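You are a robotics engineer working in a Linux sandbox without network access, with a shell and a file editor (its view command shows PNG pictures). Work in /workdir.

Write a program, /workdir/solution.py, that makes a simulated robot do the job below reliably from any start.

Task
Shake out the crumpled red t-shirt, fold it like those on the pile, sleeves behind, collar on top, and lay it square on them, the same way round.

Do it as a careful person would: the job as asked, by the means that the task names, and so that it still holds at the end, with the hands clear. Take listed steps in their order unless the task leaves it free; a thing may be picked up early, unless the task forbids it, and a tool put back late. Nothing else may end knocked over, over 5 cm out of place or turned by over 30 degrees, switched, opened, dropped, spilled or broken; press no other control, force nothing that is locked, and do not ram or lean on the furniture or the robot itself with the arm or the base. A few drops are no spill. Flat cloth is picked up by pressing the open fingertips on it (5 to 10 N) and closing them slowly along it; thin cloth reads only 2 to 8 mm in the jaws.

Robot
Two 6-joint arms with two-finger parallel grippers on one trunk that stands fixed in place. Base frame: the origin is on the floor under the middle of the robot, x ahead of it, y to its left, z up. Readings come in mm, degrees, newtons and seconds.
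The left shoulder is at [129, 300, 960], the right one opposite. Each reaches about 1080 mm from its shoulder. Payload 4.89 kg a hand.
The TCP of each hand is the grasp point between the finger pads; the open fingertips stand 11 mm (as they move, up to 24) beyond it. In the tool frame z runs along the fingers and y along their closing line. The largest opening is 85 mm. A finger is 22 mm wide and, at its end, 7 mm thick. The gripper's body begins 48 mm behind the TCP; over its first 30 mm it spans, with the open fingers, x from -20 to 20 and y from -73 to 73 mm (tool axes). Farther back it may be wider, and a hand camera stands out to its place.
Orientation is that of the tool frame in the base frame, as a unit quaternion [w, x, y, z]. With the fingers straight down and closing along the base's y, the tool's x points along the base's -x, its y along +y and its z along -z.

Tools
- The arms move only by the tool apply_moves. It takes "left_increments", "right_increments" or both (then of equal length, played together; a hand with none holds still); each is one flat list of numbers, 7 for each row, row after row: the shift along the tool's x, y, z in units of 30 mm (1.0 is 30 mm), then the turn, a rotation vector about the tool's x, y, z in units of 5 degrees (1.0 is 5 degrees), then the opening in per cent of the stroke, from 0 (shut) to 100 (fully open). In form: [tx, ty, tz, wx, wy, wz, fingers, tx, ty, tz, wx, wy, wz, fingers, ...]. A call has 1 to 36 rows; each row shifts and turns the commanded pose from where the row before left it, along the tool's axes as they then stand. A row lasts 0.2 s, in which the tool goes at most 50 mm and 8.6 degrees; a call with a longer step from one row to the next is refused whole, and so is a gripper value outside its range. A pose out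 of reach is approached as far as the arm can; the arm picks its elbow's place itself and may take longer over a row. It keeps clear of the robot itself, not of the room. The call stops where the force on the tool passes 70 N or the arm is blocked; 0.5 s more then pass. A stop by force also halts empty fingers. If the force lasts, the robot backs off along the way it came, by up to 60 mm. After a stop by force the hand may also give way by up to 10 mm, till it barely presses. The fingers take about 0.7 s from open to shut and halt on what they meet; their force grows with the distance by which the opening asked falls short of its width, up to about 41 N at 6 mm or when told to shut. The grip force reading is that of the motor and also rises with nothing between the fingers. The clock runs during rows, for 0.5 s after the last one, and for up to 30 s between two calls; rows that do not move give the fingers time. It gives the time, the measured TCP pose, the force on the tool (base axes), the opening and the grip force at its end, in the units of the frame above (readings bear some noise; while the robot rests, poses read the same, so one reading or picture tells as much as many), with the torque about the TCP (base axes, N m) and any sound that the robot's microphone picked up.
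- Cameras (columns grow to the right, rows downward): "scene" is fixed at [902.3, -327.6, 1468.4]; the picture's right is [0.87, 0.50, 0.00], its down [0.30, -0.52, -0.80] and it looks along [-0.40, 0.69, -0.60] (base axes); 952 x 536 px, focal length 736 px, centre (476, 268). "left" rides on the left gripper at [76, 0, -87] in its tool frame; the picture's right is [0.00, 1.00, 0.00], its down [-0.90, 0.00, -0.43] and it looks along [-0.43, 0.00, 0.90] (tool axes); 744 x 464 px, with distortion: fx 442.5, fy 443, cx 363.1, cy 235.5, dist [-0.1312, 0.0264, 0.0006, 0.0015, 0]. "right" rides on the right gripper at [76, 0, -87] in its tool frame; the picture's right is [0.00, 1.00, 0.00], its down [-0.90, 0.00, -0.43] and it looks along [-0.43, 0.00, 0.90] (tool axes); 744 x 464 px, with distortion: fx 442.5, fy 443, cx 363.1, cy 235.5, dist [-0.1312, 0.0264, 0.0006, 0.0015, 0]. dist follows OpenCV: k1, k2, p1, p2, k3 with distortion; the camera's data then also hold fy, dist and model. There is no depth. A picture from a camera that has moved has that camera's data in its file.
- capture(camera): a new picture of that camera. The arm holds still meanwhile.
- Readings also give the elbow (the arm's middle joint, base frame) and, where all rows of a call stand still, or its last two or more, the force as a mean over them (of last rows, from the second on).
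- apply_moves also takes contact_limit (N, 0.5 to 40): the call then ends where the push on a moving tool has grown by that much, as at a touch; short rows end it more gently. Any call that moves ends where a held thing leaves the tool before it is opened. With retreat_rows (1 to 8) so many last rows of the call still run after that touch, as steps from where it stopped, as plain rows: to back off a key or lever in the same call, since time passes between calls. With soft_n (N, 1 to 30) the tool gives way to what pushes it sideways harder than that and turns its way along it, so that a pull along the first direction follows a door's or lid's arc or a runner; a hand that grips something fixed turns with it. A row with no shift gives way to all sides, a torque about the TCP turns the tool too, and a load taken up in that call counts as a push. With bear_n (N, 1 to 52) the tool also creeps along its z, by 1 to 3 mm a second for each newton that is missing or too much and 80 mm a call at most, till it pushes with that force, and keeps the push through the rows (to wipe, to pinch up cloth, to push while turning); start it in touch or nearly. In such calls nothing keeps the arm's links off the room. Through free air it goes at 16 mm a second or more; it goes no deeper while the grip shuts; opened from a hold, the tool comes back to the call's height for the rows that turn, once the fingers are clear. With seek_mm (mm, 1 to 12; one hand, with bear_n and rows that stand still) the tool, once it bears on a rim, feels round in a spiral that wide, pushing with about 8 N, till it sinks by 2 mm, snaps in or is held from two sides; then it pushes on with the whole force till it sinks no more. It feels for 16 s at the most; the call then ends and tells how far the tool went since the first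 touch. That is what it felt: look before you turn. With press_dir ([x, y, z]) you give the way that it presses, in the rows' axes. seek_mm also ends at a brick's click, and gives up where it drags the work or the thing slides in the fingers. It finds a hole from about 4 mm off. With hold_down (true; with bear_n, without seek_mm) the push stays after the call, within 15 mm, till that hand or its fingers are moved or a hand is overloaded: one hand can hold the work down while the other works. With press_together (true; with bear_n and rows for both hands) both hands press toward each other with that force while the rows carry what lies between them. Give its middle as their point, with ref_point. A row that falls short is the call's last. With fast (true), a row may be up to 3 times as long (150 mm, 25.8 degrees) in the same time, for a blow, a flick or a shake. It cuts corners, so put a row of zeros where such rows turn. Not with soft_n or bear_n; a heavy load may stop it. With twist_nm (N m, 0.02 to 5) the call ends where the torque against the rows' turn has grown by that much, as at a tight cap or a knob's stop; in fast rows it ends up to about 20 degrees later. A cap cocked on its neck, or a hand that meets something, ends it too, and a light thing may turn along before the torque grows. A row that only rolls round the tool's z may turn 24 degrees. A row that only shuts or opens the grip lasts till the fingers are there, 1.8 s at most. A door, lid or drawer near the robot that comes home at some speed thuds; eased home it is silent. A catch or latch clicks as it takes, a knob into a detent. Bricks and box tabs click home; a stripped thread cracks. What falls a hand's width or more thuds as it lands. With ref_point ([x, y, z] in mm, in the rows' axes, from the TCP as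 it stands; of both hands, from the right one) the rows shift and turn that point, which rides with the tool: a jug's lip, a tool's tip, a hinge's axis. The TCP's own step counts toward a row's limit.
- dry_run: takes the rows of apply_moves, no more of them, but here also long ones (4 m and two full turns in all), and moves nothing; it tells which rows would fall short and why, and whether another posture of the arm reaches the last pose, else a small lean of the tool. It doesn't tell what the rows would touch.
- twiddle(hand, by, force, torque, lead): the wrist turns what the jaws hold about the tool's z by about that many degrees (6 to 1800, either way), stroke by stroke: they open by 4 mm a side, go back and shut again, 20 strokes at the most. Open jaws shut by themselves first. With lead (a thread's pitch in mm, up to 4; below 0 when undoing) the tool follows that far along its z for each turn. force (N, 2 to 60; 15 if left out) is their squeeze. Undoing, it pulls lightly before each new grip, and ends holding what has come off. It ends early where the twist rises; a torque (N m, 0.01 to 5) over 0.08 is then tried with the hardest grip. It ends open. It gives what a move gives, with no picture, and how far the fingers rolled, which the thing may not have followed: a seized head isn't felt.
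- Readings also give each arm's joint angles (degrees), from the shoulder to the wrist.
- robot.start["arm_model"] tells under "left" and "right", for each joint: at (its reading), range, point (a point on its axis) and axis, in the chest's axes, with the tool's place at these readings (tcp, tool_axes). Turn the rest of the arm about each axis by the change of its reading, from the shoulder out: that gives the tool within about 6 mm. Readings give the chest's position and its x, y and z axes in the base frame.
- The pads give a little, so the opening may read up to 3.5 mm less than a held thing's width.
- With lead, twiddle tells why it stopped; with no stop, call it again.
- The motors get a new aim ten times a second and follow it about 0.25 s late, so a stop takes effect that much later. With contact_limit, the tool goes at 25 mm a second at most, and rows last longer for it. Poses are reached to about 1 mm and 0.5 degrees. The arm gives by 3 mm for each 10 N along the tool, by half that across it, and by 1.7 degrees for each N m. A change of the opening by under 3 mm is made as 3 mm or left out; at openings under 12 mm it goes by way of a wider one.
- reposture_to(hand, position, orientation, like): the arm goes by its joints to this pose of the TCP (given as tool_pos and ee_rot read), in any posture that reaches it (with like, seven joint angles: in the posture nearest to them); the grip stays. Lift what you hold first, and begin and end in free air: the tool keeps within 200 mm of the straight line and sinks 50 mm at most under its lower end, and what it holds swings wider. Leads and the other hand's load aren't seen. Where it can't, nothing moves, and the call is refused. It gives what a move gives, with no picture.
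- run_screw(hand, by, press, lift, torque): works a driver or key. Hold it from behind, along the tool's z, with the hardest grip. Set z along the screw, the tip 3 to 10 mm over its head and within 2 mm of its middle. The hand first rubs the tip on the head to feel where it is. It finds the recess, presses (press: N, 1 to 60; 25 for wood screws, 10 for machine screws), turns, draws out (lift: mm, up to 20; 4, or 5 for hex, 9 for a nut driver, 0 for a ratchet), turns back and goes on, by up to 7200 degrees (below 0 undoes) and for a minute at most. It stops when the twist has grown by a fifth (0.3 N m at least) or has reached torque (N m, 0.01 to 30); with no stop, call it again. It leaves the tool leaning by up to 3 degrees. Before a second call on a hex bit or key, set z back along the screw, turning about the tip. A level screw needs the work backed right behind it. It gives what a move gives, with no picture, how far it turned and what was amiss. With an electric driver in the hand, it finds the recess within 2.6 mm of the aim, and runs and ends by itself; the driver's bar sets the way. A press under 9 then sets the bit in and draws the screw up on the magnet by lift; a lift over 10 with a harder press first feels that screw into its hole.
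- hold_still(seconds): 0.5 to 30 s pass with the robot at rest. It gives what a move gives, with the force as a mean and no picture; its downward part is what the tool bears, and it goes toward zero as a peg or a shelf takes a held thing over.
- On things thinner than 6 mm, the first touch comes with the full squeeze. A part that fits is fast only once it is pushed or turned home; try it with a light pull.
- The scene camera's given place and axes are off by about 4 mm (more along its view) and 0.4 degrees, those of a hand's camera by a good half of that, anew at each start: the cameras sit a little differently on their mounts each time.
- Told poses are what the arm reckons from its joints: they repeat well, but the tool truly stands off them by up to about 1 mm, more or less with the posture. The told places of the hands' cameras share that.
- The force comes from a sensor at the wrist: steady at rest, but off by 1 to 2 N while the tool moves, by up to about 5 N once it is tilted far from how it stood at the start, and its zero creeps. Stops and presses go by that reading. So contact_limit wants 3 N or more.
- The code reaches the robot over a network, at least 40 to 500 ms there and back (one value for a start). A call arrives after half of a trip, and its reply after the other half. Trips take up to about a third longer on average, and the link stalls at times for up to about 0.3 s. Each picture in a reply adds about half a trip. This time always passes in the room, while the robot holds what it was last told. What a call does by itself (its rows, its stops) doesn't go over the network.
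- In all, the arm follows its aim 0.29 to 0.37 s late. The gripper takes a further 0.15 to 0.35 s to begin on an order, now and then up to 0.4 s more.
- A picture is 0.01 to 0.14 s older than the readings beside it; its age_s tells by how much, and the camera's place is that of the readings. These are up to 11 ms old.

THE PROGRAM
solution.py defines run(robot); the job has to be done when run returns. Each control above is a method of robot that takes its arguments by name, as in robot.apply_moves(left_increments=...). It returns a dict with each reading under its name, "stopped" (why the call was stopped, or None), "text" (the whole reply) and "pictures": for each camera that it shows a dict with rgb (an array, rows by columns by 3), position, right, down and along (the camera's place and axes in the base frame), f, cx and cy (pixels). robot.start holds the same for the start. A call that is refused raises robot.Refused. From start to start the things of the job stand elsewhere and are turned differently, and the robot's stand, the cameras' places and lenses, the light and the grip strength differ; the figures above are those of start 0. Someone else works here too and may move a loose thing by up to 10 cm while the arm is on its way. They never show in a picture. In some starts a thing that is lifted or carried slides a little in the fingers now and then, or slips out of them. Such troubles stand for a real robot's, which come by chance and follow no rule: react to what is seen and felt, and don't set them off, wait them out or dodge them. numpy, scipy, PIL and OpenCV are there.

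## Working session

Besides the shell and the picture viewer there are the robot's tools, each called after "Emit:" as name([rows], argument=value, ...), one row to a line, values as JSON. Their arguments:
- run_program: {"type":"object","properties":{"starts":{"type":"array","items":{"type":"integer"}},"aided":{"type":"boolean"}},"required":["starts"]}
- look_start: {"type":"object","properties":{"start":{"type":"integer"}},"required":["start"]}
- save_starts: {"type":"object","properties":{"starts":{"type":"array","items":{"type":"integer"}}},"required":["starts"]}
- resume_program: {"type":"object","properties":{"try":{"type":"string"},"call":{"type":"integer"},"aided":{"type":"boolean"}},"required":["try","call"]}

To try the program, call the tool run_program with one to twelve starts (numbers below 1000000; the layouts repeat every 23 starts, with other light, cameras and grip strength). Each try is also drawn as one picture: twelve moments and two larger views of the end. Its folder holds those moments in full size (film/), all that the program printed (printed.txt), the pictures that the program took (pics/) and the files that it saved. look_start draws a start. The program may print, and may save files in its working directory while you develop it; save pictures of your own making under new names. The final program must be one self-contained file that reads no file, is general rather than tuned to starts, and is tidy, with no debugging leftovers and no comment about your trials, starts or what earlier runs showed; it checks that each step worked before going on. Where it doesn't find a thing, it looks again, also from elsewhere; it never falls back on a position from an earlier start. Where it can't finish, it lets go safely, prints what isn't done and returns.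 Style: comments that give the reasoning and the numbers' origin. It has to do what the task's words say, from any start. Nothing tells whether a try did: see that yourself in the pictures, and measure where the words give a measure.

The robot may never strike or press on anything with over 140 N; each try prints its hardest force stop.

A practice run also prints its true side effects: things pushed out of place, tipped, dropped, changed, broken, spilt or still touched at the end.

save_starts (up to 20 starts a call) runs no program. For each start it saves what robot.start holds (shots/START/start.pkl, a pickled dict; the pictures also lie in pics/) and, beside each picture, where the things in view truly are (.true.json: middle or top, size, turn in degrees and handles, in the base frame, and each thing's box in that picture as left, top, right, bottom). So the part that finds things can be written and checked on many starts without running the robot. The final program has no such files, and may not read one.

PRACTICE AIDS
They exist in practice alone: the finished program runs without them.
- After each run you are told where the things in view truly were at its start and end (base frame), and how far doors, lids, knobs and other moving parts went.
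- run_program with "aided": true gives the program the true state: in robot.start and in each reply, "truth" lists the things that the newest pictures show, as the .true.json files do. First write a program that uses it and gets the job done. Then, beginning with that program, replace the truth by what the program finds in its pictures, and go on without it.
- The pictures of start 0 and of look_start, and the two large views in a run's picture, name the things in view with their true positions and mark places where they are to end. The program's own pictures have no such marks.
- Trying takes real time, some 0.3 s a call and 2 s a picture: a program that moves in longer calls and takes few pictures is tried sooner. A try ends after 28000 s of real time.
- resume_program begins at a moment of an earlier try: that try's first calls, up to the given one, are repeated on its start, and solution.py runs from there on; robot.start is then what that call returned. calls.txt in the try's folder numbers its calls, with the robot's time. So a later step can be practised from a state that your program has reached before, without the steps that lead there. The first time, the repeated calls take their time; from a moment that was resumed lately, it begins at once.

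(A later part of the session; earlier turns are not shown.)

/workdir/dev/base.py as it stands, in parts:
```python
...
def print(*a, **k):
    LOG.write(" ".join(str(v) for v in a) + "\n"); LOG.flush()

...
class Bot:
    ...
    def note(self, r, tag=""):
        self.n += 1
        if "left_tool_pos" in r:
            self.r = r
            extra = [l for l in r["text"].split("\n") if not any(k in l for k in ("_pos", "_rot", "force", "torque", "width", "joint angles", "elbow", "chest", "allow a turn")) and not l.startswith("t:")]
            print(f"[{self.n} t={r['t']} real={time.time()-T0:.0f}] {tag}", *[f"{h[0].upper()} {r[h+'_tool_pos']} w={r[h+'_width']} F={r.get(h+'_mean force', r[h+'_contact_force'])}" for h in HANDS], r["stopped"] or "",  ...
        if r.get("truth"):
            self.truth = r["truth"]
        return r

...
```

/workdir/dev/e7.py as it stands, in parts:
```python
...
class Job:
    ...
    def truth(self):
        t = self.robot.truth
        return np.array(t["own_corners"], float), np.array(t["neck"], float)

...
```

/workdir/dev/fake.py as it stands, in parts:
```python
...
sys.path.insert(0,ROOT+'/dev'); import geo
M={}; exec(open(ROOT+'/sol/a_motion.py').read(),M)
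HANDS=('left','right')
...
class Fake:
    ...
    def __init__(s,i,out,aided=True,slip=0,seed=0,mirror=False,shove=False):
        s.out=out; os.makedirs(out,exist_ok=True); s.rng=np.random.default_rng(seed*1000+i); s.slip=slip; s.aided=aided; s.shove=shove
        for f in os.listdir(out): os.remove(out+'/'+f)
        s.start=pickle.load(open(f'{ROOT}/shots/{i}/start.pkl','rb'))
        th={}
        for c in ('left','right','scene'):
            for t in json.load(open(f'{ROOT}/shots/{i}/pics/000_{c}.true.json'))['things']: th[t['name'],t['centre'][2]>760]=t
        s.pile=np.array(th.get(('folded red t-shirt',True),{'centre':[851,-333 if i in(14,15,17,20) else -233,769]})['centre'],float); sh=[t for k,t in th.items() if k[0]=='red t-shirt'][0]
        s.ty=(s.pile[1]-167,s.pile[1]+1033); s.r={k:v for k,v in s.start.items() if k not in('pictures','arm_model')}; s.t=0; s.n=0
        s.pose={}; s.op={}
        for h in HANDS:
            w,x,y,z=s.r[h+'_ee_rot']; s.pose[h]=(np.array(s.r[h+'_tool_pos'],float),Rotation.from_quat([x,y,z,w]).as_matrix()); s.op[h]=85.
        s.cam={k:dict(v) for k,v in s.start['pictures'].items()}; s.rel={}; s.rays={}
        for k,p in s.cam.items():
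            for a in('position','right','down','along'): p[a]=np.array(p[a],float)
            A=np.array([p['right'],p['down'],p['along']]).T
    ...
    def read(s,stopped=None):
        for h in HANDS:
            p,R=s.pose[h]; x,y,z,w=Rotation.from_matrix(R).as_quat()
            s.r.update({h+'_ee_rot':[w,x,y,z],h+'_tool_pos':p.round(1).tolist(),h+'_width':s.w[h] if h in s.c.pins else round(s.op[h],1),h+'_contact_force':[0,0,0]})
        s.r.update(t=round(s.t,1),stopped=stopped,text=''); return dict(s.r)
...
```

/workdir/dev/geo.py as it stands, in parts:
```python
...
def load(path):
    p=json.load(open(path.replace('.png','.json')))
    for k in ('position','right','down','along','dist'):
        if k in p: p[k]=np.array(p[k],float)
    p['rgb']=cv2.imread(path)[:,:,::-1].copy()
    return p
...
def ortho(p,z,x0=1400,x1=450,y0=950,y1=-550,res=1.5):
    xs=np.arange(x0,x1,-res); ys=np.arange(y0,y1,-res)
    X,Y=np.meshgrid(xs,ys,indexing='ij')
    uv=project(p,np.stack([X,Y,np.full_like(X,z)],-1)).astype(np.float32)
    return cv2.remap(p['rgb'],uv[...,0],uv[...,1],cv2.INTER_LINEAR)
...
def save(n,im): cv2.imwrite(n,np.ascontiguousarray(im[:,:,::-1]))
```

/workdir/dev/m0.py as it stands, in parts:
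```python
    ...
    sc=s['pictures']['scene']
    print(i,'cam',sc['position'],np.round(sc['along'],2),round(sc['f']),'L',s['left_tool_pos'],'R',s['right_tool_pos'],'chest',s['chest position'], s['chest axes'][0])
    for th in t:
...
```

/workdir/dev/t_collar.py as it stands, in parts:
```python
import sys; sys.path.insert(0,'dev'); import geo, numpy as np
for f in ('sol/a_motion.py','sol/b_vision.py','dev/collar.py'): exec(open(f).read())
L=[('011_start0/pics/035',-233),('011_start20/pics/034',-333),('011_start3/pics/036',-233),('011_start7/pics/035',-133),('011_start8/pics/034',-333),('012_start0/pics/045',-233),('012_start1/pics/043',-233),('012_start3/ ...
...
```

View /workdir/out/a.png

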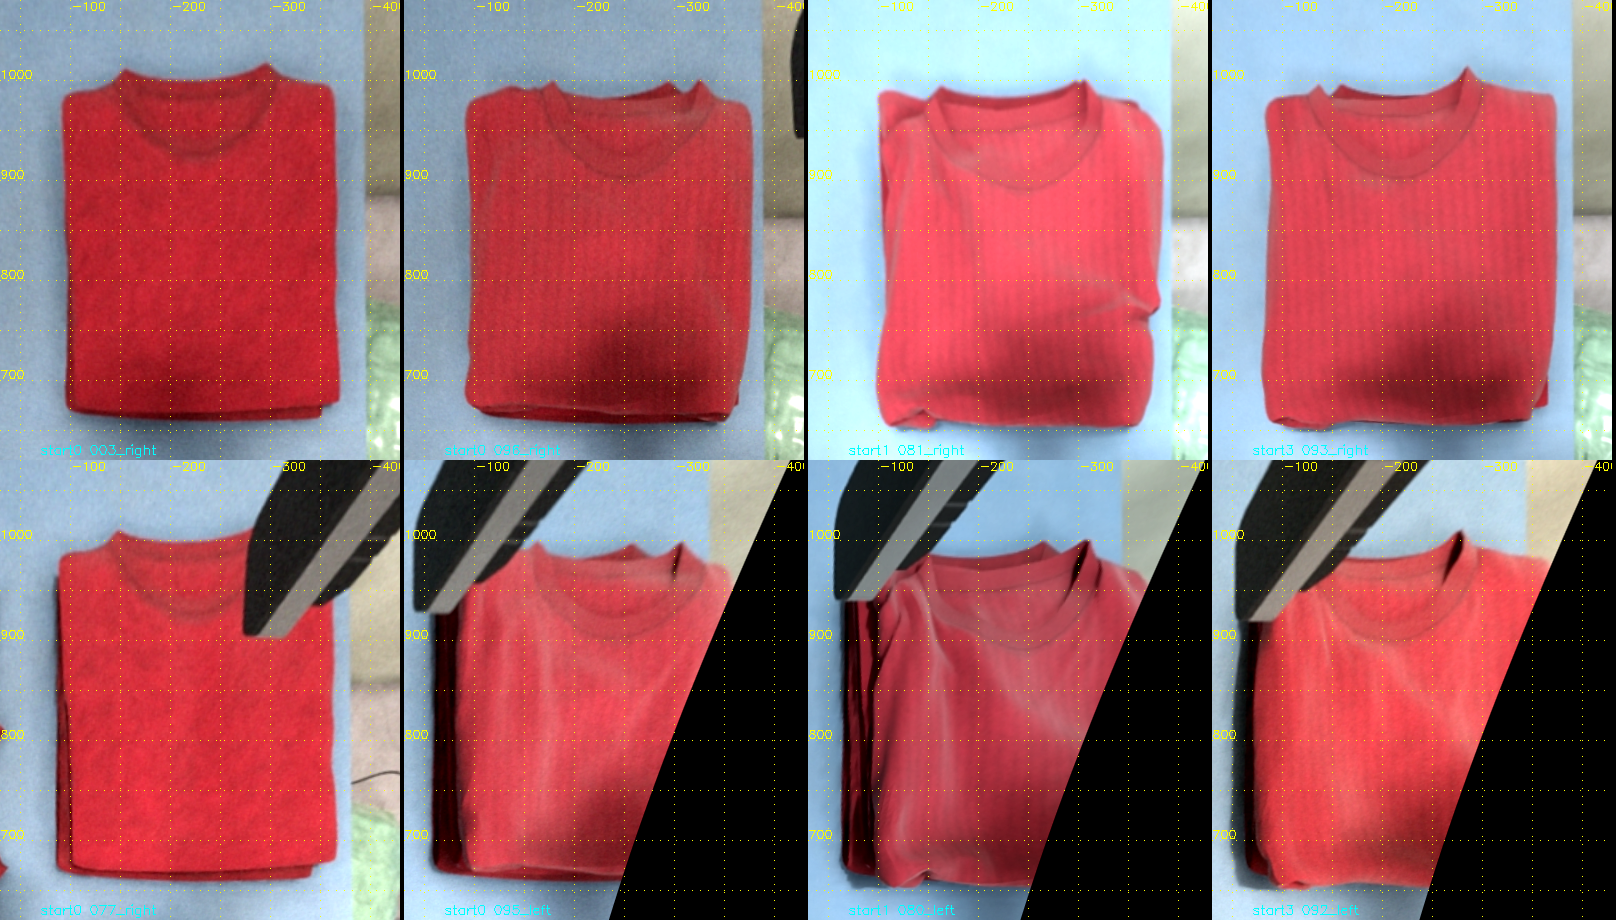

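View /workdir/out/b.png

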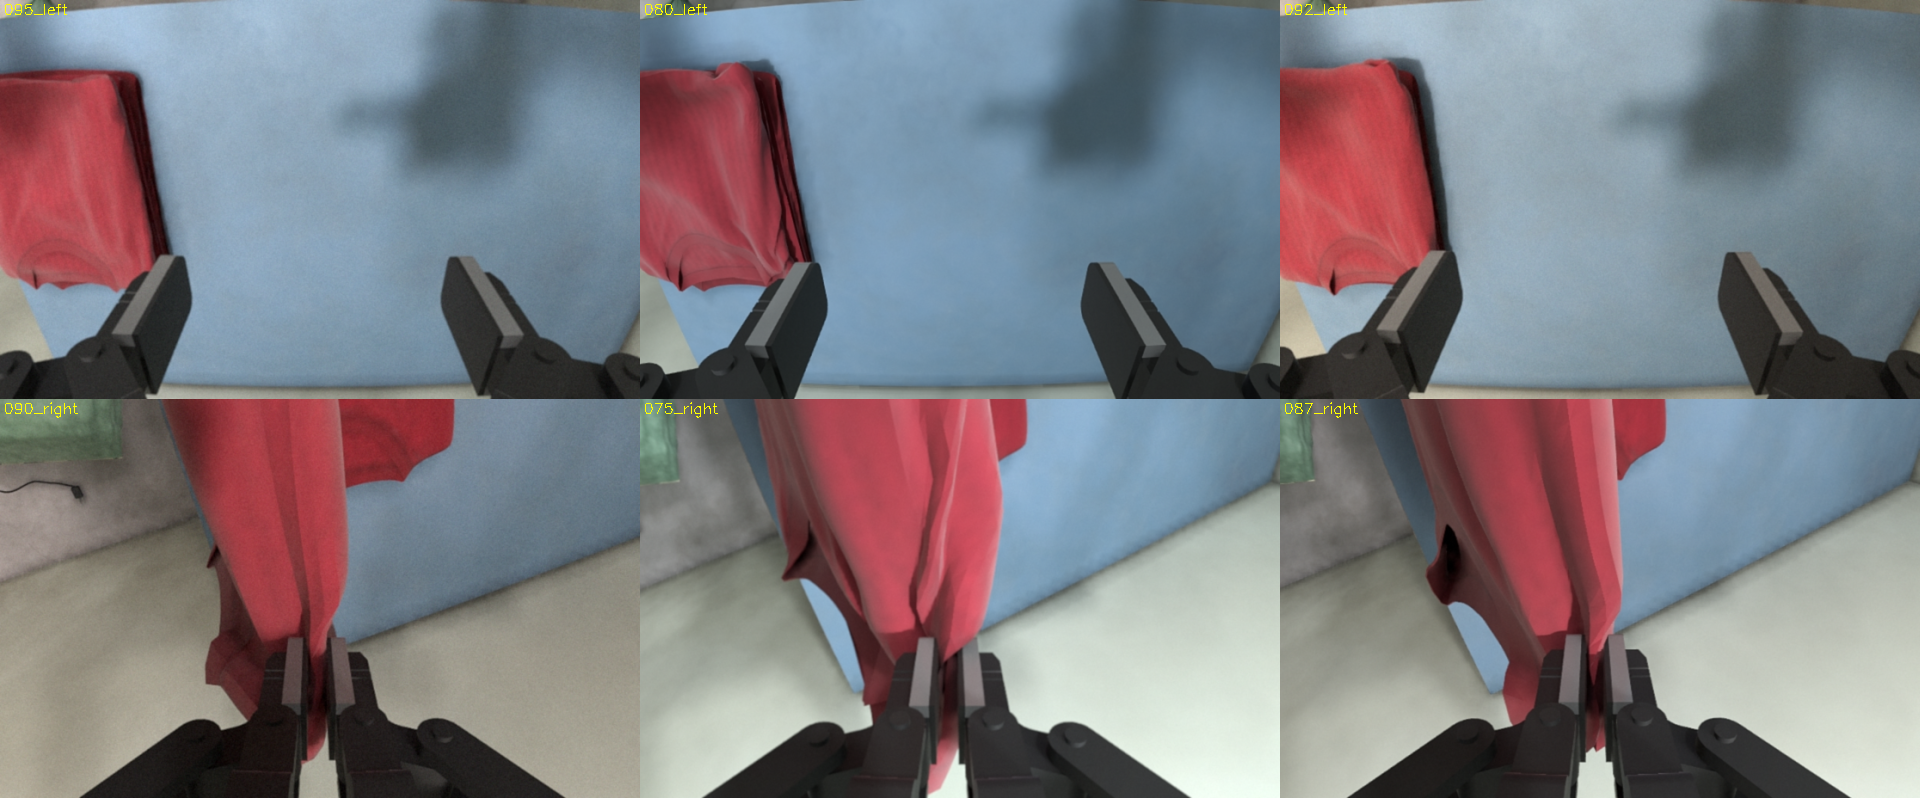

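View /workdir/runs/015_start3/film.png

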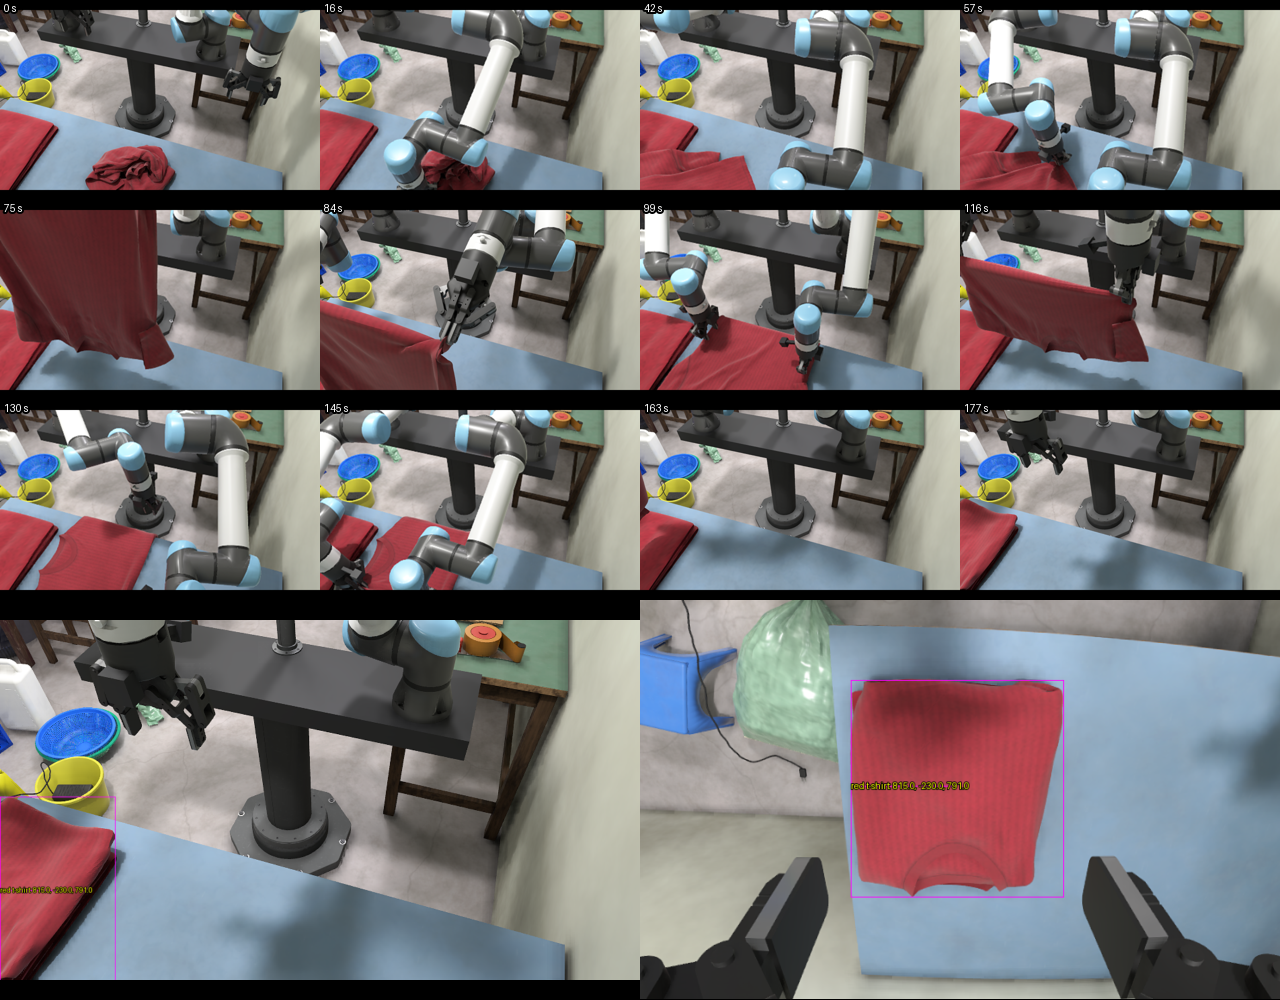

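```bash
cd /workdir; cat dev/geo.py dev/t1.py dev/pinches.py; ls shots/0 shots/0/pics; python3 dev/pinches.py 2>/dev/null | tail -50
```

```text
import numpy as np, cv2, json, pickle
def load(path):
    p=json.load(open(path.replace('.png','.json')))
    for k in ('position','right','down','along','dist'):
        if k in p: p[k]=np.array(p[k],float)
    p['rgb']=cv2.imread(path)[:,:,::-1].copy()
    return p
def project(p,P):
    P=np.asarray(P,float)
    d=P-p['position']
    z=d@p['along']; zz=np.where(z>1e-3,z,1e-3)
    x=d@p['right']/zz; y=d@p['down']/zz
    ok=(z>1)
    if 'dist' in p:
        k1,k2,p1,p2,k3=p['dist']; r2=x*x+y*y
        ok&=r2<1.6
        s=1+k1*r2+k2*r2*r2+k3*r2**3
        x,y=x*s+2*p1*x*y+p2*(r2+2*x*x), y*s+p1*(r2+2*y*y)+2*p2*x*y
    u=p['cx']+p['f']*x; v=p['cy']+p.get('fy',p['f'])*y
    return np.stack([np.where(ok,u,-1e4),np.where(ok,v,-1e4)],-1)
def rays(p,uv):
    uv=np.asarray(uv,float); sh=uv.shape[:-1]
    K=np.array([[p['f'],0,p['cx']],[0,p.get('fy',p['f']),p['cy']],[0,0,1.]])
    n=cv2.undistortPointsIter(uv.reshape(-1,1,2),K,p.get('dist',np.zeros(5)),None,None,(3,30,1e-6)).reshape(*sh,2)
    d=n[...,:1]*p['right']+n[...,1:]*p['down']+p['along']
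    return d/np.linalg.norm(d,axis=-1,keepdims=True)
def onplane(p,uv,z):
    d=rays(p,uv); t=(z-p['position'][2])/d[...,2]
    return p['position']+d*t[...,None]
def ortho(p,z,x0=1400,x1=450,y0=950,y1=-550,res=1.5):
    xs=np.arange(x0,x1,-res); ys=np.arange(y0,y1,-res)
    X,Y=np.meshgrid(xs,ys,indexing='ij')
    uv=project(p,np.stack([X,Y,np.full_like(X,z)],-1)).astype(np.float32)
    return cv2.remap(p['rgb'],uv[...,0],uv[...,1],cv2.INTER_LINEAR)
def grid(im,x0=1400,y0=950,res=1.5,step=100):
    im=np.ascontiguousarray(im)
    for x in range(0,2000,step):
        r=int((x0-x)/res)
        if 0<=r<im.shape[0]:
            im[r,::4]=(255,255,0); cv2.putText(im,str(x),(0,r-2),0,0.4,(255,255,0),1)
    for y in range(-1000,1500,step):
        c=int((y0-y)/res)
        if 0<=c<im.shape[1]:
            im[::4,c]=(255,255,0); cv2.putText(im,str(y),(c+1,10),0,0.4,(255,255,0),1)
    return im
def save(n,im): cv2.imwrite(n,np.ascontiguousarray(im[:,:,::-1]))
import pickle,re,glob
exec(open('dev/base.py').read()); exec(open('dev/kin.py').read())
for i in (0,1,5):
    s=pickle.load(open(f'shots/{i}/start.pkl','rb'))
    for h in HANDS:
        w,x,y,z=s[h+'_ee_rot']
        q,sl,rho,_=ik(h,np.array(s[h+'_tool_pos']),Rotation.from_quat([x,y,z,w]).as_matrix())
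        print(h,np.round(q,1),s[h+'_joint angles'],round(sl))
for h in HANDS:
  for t in (0,20,35,45,55,70,90):
    out=[]
    for z in (765,800,1066,1200,1350,1460,1600,1700):
        best=0
        for r in range(400,1120,4):
            if ik(h,np.array([60+r,420*SIDE[h],z]),frame(0,t,0))[1]>3: best=r
        out.append(best)
    print(h,t,out)
  break
import sys; sys.path.insert(0,'dev')
from geo import *
for i in range(23):
    s=pickle.load(open(f'shots/{i}/start.pkl','rb'))
    p=s['pictures']['right']
    o=ortho(p,779,res=2).astype(float); m=(o[...,0]>1.6*o[...,1])&(o[...,0]>60)
    n,l,st,c=cv2.connectedComponentsWithStats(m.astype(np.uint8))
    k=[j for j in range(1,n) if st[j,4]>2000 and 950-2*c[j][0]<30][0]
    o=ortho(p,740,res=2).astype(float); b=(o[...,2]>1.15*o[...,0])[:,400:500].mean(1)
    print(i,'pile left',950-2*st[k,0],'near',1400-2*(st[k,1]+st[k,3]),'table front',1400-2*np.nonzero(b>.5)[0].max(),end=' | ' if i%3<2 else '\n')
import re,glob,sys,numpy as np
rows=[]
for f in sorted(sum([glob.glob(f'runs/{b}_*/log.txt') for b in sys.argv[1:]],[])):
    L=open(f).read().split('\n'); last=None; pend=[]
    for l in L:
        m=re.match(r'\[(\d+) t=([\d.]+).*?\] (\S*) L \[(.*?)\] ([\d.]+) \[(.*?)\] R \[(.*?)\] ([\d.]+) \[(.*?)\]',l)
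        if l.startswith('   pinch'):
            q=re.match(r'   pinch (\w+) \[(.*?)\] z \[(.*?)\] x \[(.*?)\]',l); pend.append(q.groups())
        if m:
            g=m.groups(); st={'left':g[3:6],'right':g[6:9]}
            for h,p,z,x in pend:
                P,w,F=st[h]; P0,w0,F0=last[1][h]
                print(f[5:-8].ljust(12),g[0].rjust(3),h[0],'tilt',z.split(',')[2].rjust(4),'z',P.split(',')[2],'op',w0,'w',w.rjust(4),'dF',int(F.split(',')[2])-int(F0.split(',')[2]),'dt',round(float(g[1])-last[0],1))
            pend=[]; last=(float(g[1]),st)
shots/0:
pics
start.pkl

shots/0/pics:
000_left.json
000_left.png
000_left.true.json
000_right.json
000_right.png
000_right.true.json
000_scene.json
000_scene.png
000_scene.true.json
```

```bash
cd /workdir; python3 dev/pinches.py 012 013 014 015 | awk '{printf "%s | ", $0; if (NR%2==0) print ""}' | cut -c1-170
cat > dev/t_heap.py <<'E'
import sys,glob,json,pickle; sys.path.insert(0,'dev'); import geo
exec(open('sol/a_motion.py').read()); exec(open('sol/b_vision.py').read())
ims=[]
for i in [0,2,4,5,6,7,10,11,13,14,16,19]:
    P=[geo.load(f'shots/{i}/pics/000_{c}.png') for c in ('left','right')]
    sh=[t for c in ('left','right','scene') for t in json.load(open(f'shots/{i}/pics/000_{c}.true.json'))['things'] if t['name']=='red t-shirt'][0]
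    c=np.array(sh['centre']); A=sh['own_corners'][0]
    for p in P:
        im=geo.ortho(p,743,c[0]+200,c[0]-180,c[1]+190,c[1]-210,1.3).copy()
        cv2.circle(im,(int((c[1]+190-A[1])/1.3),int((c[0]+200-A[0])/1.3)),5,(255,255,0),1); cv2.putText(im,str(i),(3,14),0,.5,(255,255,0),1)
        ims.append(im[:290,:305])
geo.save('out/a.png',np.vstack([np.hstack(ims[i:i+6]) for i in range(0,24,6)]))
for i in range(23):
    sh=[t for c in ('left','right','scene') for t in json.load(open(f'shots/{i}/pics/000_{c}.true.json'))['things'] if t['name']=='red t-shirt'][0]
    s=pickle.load(open(f'shots/{i}/start.pkl','rb'))
    print(i,sh['centre'][:2],sh['own_corners'][0],np.round(s['left_tool_pos']),np.round(s['right_tool_pos']))
E
python3 dev/t_heap.py
```

```text
012_start0     6 l tilt -100 z 769 op 42.5 w  4.3 dF 0 dt 3.4 | 012_start0    20 r tilt  -98 z 769 op 42.5 w  2.9 dF 2 dt 8.0 | 
012_start0    24 r tilt  -98 z 768 op 49.9 w  4.3 dF 3 dt 6.8 | 012_start0    35 r tilt  -99 z 768 op 42.7 w  4.3 dF 2 dt 7.5 | 
012_start1     6 l tilt -100 z 769 op 42.0 w  5.2 dF -1 dt 7.4 | 012_start1    20 r tilt -100 z 767 op 42.0 w  2.4 dF 2 dt 2.8 | 
012_start1    24 r tilt -100 z 766 op 50.0 w  4.0 dF 4 dt 6.5 | 012_start1    35 r tilt  -98 z 768 op 42.4 w  4.4 dF 3 dt 7.4 | 
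012_start1    49 l tilt -100 z 767 op 52.4 w  4.0 dF 3 dt 3.5 | 012_start1    49 r tilt -100 z 767 op 52.4 w  4.0 dF 3 dt 3.5 | 
012_start1    63 l tilt -100 z 769 op 60.0 w  5.2 dF 3 dt 3.3 | 012_start1    63 r tilt  -98 z 770 op 60.4 w  6.8 dF 2 dt 3.3 | 
012_start3     6 l tilt -100 z 769 op 42.4 w  6.8 dF 0 dt 6.9 | 012_start3    20 r tilt  -98 z 767 op 42.4 w  2.0 dF 2 dt 3.6 | 
012_start3    24 r tilt  -99 z 767 op 50.0 w  4.8 dF 4 dt 6.3 | 012_start3    35 r tilt -100 z 767 op 42.4 w  5.6 dF 2 dt 6.7 | 
012_start3    49 l tilt  -98 z 768 op 42.4 w  6.0 dF 3 dt 7.5 | 012_start3    49 r tilt -100 z 767 op 42.4 w  4.4 dF 2 dt 7.5 | 
012_start3    63 l tilt -100 z 769 op 54.4 w  3.6 dF 1 dt 6.3 | 012_start3    63 r tilt  -99 z 769 op 54.4 w  6.0 dF 1 dt 6.3 | 
013_start8     7 l tilt  -98 z 768 op 42.1 w  4.9 dF 2 dt 7.8 | 013_start8     7 r tilt -100 z 766 op 42.4 w  5.1 dF 3 dt 7.8 | 
013_start8    21 l tilt -100 z 770 op 48.3 w  3.2 dF 1 dt 3.9 | 013_start8    21 r tilt  -99 z 769 op 48.1 w  3.5 dF 0 dt 3.9 | 
013_start8    26 l tilt -100 z 770 op 55.9 w  6.8 dF 5 dt 6.4 | 013_start8    26 r tilt  -98 z 770 op 56.4 w  5.9 dF 4 dt 6.4 | 
014_start0     6 l tilt -100 z 769 op 42.5 w  4.3 dF 1 dt 3.3 | 014_start0    20 r tilt  -98 z 768 op 50.4 w  3.6 dF 5 dt 6.7 | 
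014_start0    35 l tilt -100 z 767 op 42.5 w  3.6 dF 3 dt 4.1 | 014_start0    35 r tilt -100 z 769 op 42.5 w  4.3 dF 2 dt 4.1 | 
014_start0    51 r tilt  -99 z 770 op 54.0 w  7.9 dF 4 dt 6.8 | 014_start0    51 l tilt -100 z 769 op 54.5 w  6.7 dF 4 dt 6.8 | 
014_start1     6 l tilt -100 z 769 op 42.0 w  5.2 dF -2 dt 7.2 | 014_start1    20 r tilt -100 z 767 op 50.4 w  4.0 dF 4 dt 6.4 | 
014_start1    35 l tilt -100 z 766 op 42.8 w  4.4 dF 4 dt 7.3 | 014_start1    35 r tilt -100 z 766 op 42.8 w  4.4 dF 2 dt 7.3 | 
014_start1    51 r tilt -100 z 768 op 54.4 w  6.0 dF 5 dt 3.5 | 014_start1    51 l tilt -100 z 769 op 54.4 w  6.8 dF 7 dt 3.5 | 
014_start20    6 l tilt -100 z 770 op 42.8 w  5.8 dF -2 dt 7.3 | 014_start20   20 r tilt -100 z 766 op 50.0 w  3.6 dF 4 dt 6.2 | 
014_start20   35 l tilt -100 z 767 op 42.1 w  3.2 dF 4 dt 7.1 | 014_start20   35 r tilt -100 z 768 op 42.1 w  5.0 dF 2 dt 7.1 | 
014_start20   39 l tilt -100 z 767 op 50.0 w  3.2 dF 4 dt 2.1 | 014_start3     6 l tilt -100 z 769 op 42.4 w  4.8 dF -1 dt 3.2 | 
014_start3    20 r tilt -100 z 767 op 50.4 w  4.0 dF 4 dt 6.5 | 014_start3    33 l tilt -100 z 767 op 42.4 w  5.2 dF 2 dt 7.6 | 
014_start3    33 r tilt -100 z 767 op 41.6 w  4.0 dF 1 dt 7.6 | 014_start3    49 r tilt  -98 z 770 op 46.0 w  3.6 dF 5 dt 3.4 | 
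014_start3    49 l tilt -100 z 773 op 46.4 w  4.8 dF 4 dt 3.4 | 014_start3    53 r tilt  -99 z 769 op 54.4 w  6.0 dF 8 dt 2.5 | 
014_start7     6 l tilt -100 z 770 op 41.6 w  4.4 dF -1 dt 3.3 | 014_start7    20 r tilt  -94 z 768 op 50.4 w  5.5 dF 4 dt 7.7 | 
014_start7    35 l tilt -100 z 767 op 41.6 w  4.4 dF 3 dt 3.5 | 014_start7    35 r tilt -100 z 767 op 42.1 w  4.4 dF 2 dt 3.5 | 
014_start7    51 r tilt  -94 z 770 op 62.3 w  6.0 dF 2 dt 6.6 | 014_start7    51 l tilt -100 z 770 op 62.3 w  7.1 dF 4 dt 6.6 | 
014_start8     6 l tilt -100 z 770 op 42.4 w  4.3 dF 0 dt 3.0 | 014_start8    20 r tilt -100 z 766 op 50.0 w  2.4 dF 3 dt 6.4 | 
014_start8    24 r tilt -100 z 766 op 58.3 w  4.1 dF 6 dt 6.6 | 014_start8    39 l tilt -100 z 767 op 42.4 w  3.2 dF 2 dt 7.6 | 
014_start8    39 r tilt -100 z 766 op 42.1 w  5.7 dF 2 dt 7.6 | 014_start8    43 l tilt -100 z 767 op 50.0 w  3.5 dF 5 dt 2.6 | 
014_start8    59 r tilt  -94 z 768 op 62.1 w  3.5 dF 6 dt 4.0 | 014_start8    59 l tilt  -98 z 768 op 62.4 w  5.9 dF 6 dt 4.0 | 
014_start8    63 r tilt  -94 z 769 op 70.7 w  4.1 dF 5 dt 3.8 | 015_start0     6 l tilt -100 z 769 op 42.5 w  4.3 dF 1 dt 3.8 | 
015_start0    20 r tilt  -98 z 768 op 50.4 w  3.1 dF 3 dt 6.6 | 015_start0    24 r tilt  -98 z 767 op 58.1 w  3.6 dF 6 dt 3.9 | 
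015_start0    41 l tilt -100 z 767 op 48.0 w  5.5 dF 4 dt 8.0 | 015_start0    41 r tilt -100 z 768 op 48.5 w  3.1 dF 3 dt 8.0 | 
015_start0    45 r tilt -100 z 767 op 56.4 w  3.6 dF 4 dt 3.9 | 015_start0    61 r tilt  -94 z 771 op 54.5 w  7.2 dF 4 dt 6.8 | 
015_start0    61 l tilt -100 z 769 op 54.5 w  4.8 dF 3 dt 6.8 | 015_start1     6 l tilt -100 z 769 op 42.0 w  6.4 dF -1 dt 7.0 | 
015_start1    20 r tilt  -99 z 767 op 50.0 w  3.6 dF 3 dt 6.3 | 015_start1    37 l tilt -100 z 766 op 48.4 w  5.2 dF 4 dt 8.5 | 
015_start1    37 r tilt -100 z 766 op 48.0 w  4.8 dF 3 dt 8.5 | 015_start1    52 r tilt  -87 z 770 op 62.4 w  6.8 dF 4 dt 6.4 | 
015_start1    52 l tilt -100 z 769 op 62.4 w  7.2 dF 4 dt 6.4 | 015_start3     6 l tilt -100 z 768 op 42.4 w  6.0 dF -2 dt 7.5 | 
015_start3    20 r tilt -100 z 767 op 50.4 w  2.8 dF 4 dt 6.3 | 015_start3    24 r tilt -100 z 767 op 58.4 w  5.2 dF 5 dt 6.3 | 
015_start3    41 l tilt -100 z 767 op 48.4 w  3.6 dF 3 dt 7.9 | 015_start3    41 r tilt -100 z 767 op 48.4 w  5.2 dF 5 dt 7.9 | 
015_start3    57 r tilt  -94 z 770 op 48.4 w  6.8 dF 5 dt 3.8 | 015_start3    57 l tilt -100 z 768 op 48.4 w  4.0 dF 5 dt 3.8 | 
015_start3    61 l tilt -100 z 769 op 56.8 w  7.6 dF 7 dt 2.9 | 
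0 [758.0, 295.0] [867.0, 195.0, 742.0] [ 565.  555. 1036.] [ 554.  -78. 1046.]
1 [773.0, 256.0] [853.0, 131.0, 742.0] [ 552.  518. 1111.] [ 472.  -46. 1107.]
2 [759.0, 219.0] [852.0, 103.0, 742.0] [ 491.  402. 1063.] [ 609. -111. 1006.]
3 [760.0, 278.0] [894.0, 215.0, 742.0] [ 560.  581. 1044.] [ 474.  -23. 1104.]
4 [819.0, 208.0] [930.0, 111.0, 742.0] [ 483.  385. 1018.] [ 560.  -38. 1042.]
5 [799.0, 234.0] [873.0, 106.0, 742.0] [ 594.  449. 1101.] [ 622. -105. 1021.]
6 [822.0, 235.0] [929.0, 133.0, 742.0] [ 518.  329. 1036.] [ 556.  -69. 1007.]
7 [799.0, 338.0] [861.0, 204.0, 742.0] [ 395.  490. 1089.] [ 559.  -41. 1038.]
8 [789.0, 181.0] [841.0, 43.0, 742.0] [ 638.  469. 1070.] [ 543. -143. 1034.]
9 [832.0, 321.0] [939.0, 219.0, 742.0] [ 623.  443. 1092.] [ 560.  -29. 1051.]
10 [843.0, 295.0] [941.0, 184.0, 742.0] [ 600.  473. 1012.] [ 552.  -99. 1028.]
11 [757.0, 326.0] [805.0, 186.0, 742.0] [ 565.  474. 1093.] [ 561.    5. 1013.]
12 [828.0, 308.0] [962.0, 244.0, 742.0] [ 493.  520. 1072.] [ 560.    3. 1046.]
13 [740.0, 361.0] [840.0, 253.0, 742.0] [ 462.  381. 1059.] [ 560.  -17. 1091.]
14 [794.0, 136.0] [868.0, 8.0, 742.0] [ 522.  340. 1005.] [ 538. -160. 1014.]
15 [790.0, 128.0] [907.0, 37.0, 742.0] [ 616.  361. 1078.] [ 547. -123. 1030.]
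16 [777.0, 234.0] [856.0, 109.0, 742.0] [ 645.  457. 1006.] [ 560.   -3. 1044.]
17 [764.0, 123.0] [884.0, 37.0, 742.0] [ 655.  460. 1022.] [ 608. -133. 1081.]
18 [762.0, 312.0] [850.0, 193.0, 742.0] [ 422.  436. 1059.] [ 557.  -60. 1058.]
19 [779.0, 316.0] [881.0, 208.0, 742.0] [ 466.  394. 1099.] [ 612.  -44. 1012.]
20 [743.0, 140.0] [845.0, 33.0, 742.0] [ 644.  477. 1080.] [ 554.  -86. 1019.]
21 [733.0, 260.0] [846.0, 163.0, 742.0] [ 497.  515. 1052.] [ 551. -102. 1110.]
22 [785.0, 291.0] [862.0, 165.0, 742.0] [ 472.  453. 1103.] [ 561.    3. 1028.]
```

View /workdir/out/a.png

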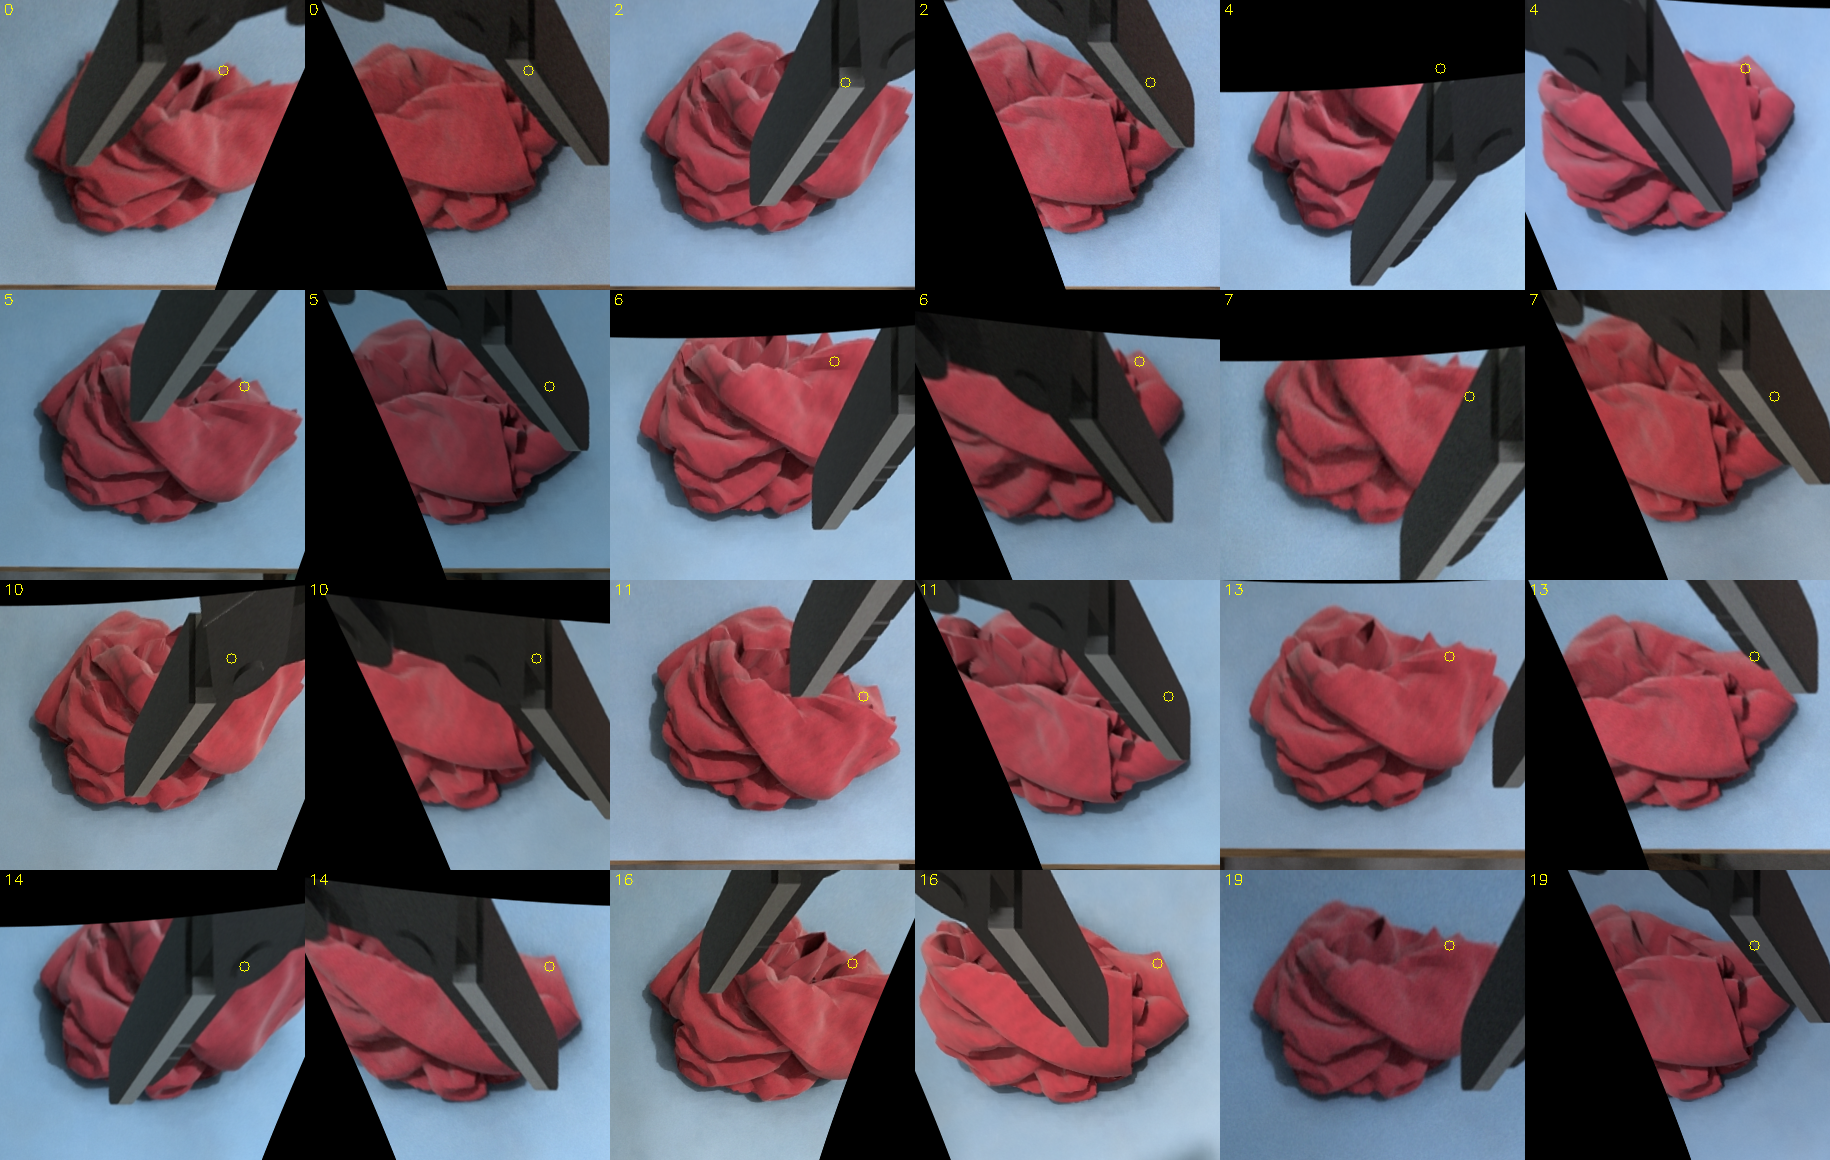

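```bash
cd /workdir; ls runs/00[2-7]*/pics | grep -v json | tr '\n' ' ' | cut -c1-2500; cat > dev/t_heap.py <<'E'
import sys,glob,json,pickle; sys.path.insert(0,'dev'); import geo
exec(open('sol/a_motion.py').read()); exec(open('sol/b_vision.py').read())
ims=[]
for i in [0,1,3,7,8,20]:
    P=[geo.load(f'runs/014_start{i}/pics/{c}.png') for c in ('002_left','003_right')]
    sh=[t for c in ('left','right','scene') for t in json.load(open(f'shots/{i}/pics/000_{c}.true.json'))['things'] if t['name']=='red t-shirt'][0]
    c=np.array(sh['centre']); A=sh['own_corners'][0]
    for p in P:
        im=geo.ortho(p,743,c[0]+220,c[0]-180,c[1]+220,c[1]-230,1).copy()
        cv2.circle(im,(int((c[1]+220-A[1])/1),int((c[0]+220-A[0])/1)),5,(255,255,0),1); cv2.putText(im,str(i),(3,14),0,.5,(255,255,0),1)
        ims.append(im[:400,:450])
geo.save('out/a.png',np.vstack([np.hstack(ims[i:i+4]) for i in range(0,12,4)]))
E
python3 dev/t_heap.py
```

```text
runs/002_start1/pics: 000_left.png 000_right.png 000_scene.png  runs/004_start0/pics: 000_left.png 000_right.png 000_scene.png 003_left.png 004_right.png 006_scene.png  runs/005_start0/pics: 000_left.png 000_right.png 000_scene.png 021_left.png 022_right.png 023_scene.png  runs/006_start0/pics: 031_left.png 032_right.png 033_scene.png 037_scene.png  runs/007_start1/pics: 000_left.png 000_right.png 000_scene.png 002_left.png 003_right.png  runs/007_start12/pics: 000_left.png 000_right.png 000_scene.png 002_left.png 003_right.png  runs/007_start20/pics: 000_left.png 000_right.png 000_scene.png 002_left.png 003_right.png  runs/007_start3/pics: 000_left.png 000_right.png 000_scene.png 002_left.png 003_right.png  runs/007_start5/pics: 000_left.png 000_right.png 000_scene.png 002_left.png 003_right.png  runs/007_start7/pics: 000_left.png 000_right.png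 000_scene.png 002_left.png 003_right.png  runs/007_start8/pics: 000_left.png 000_right.png 000_scene.png 002_left.png 003_right.png  runs/007_start9/pics: 000_left.png 000_right.png 000_scene.png 002_left.png 003_right.png 
```

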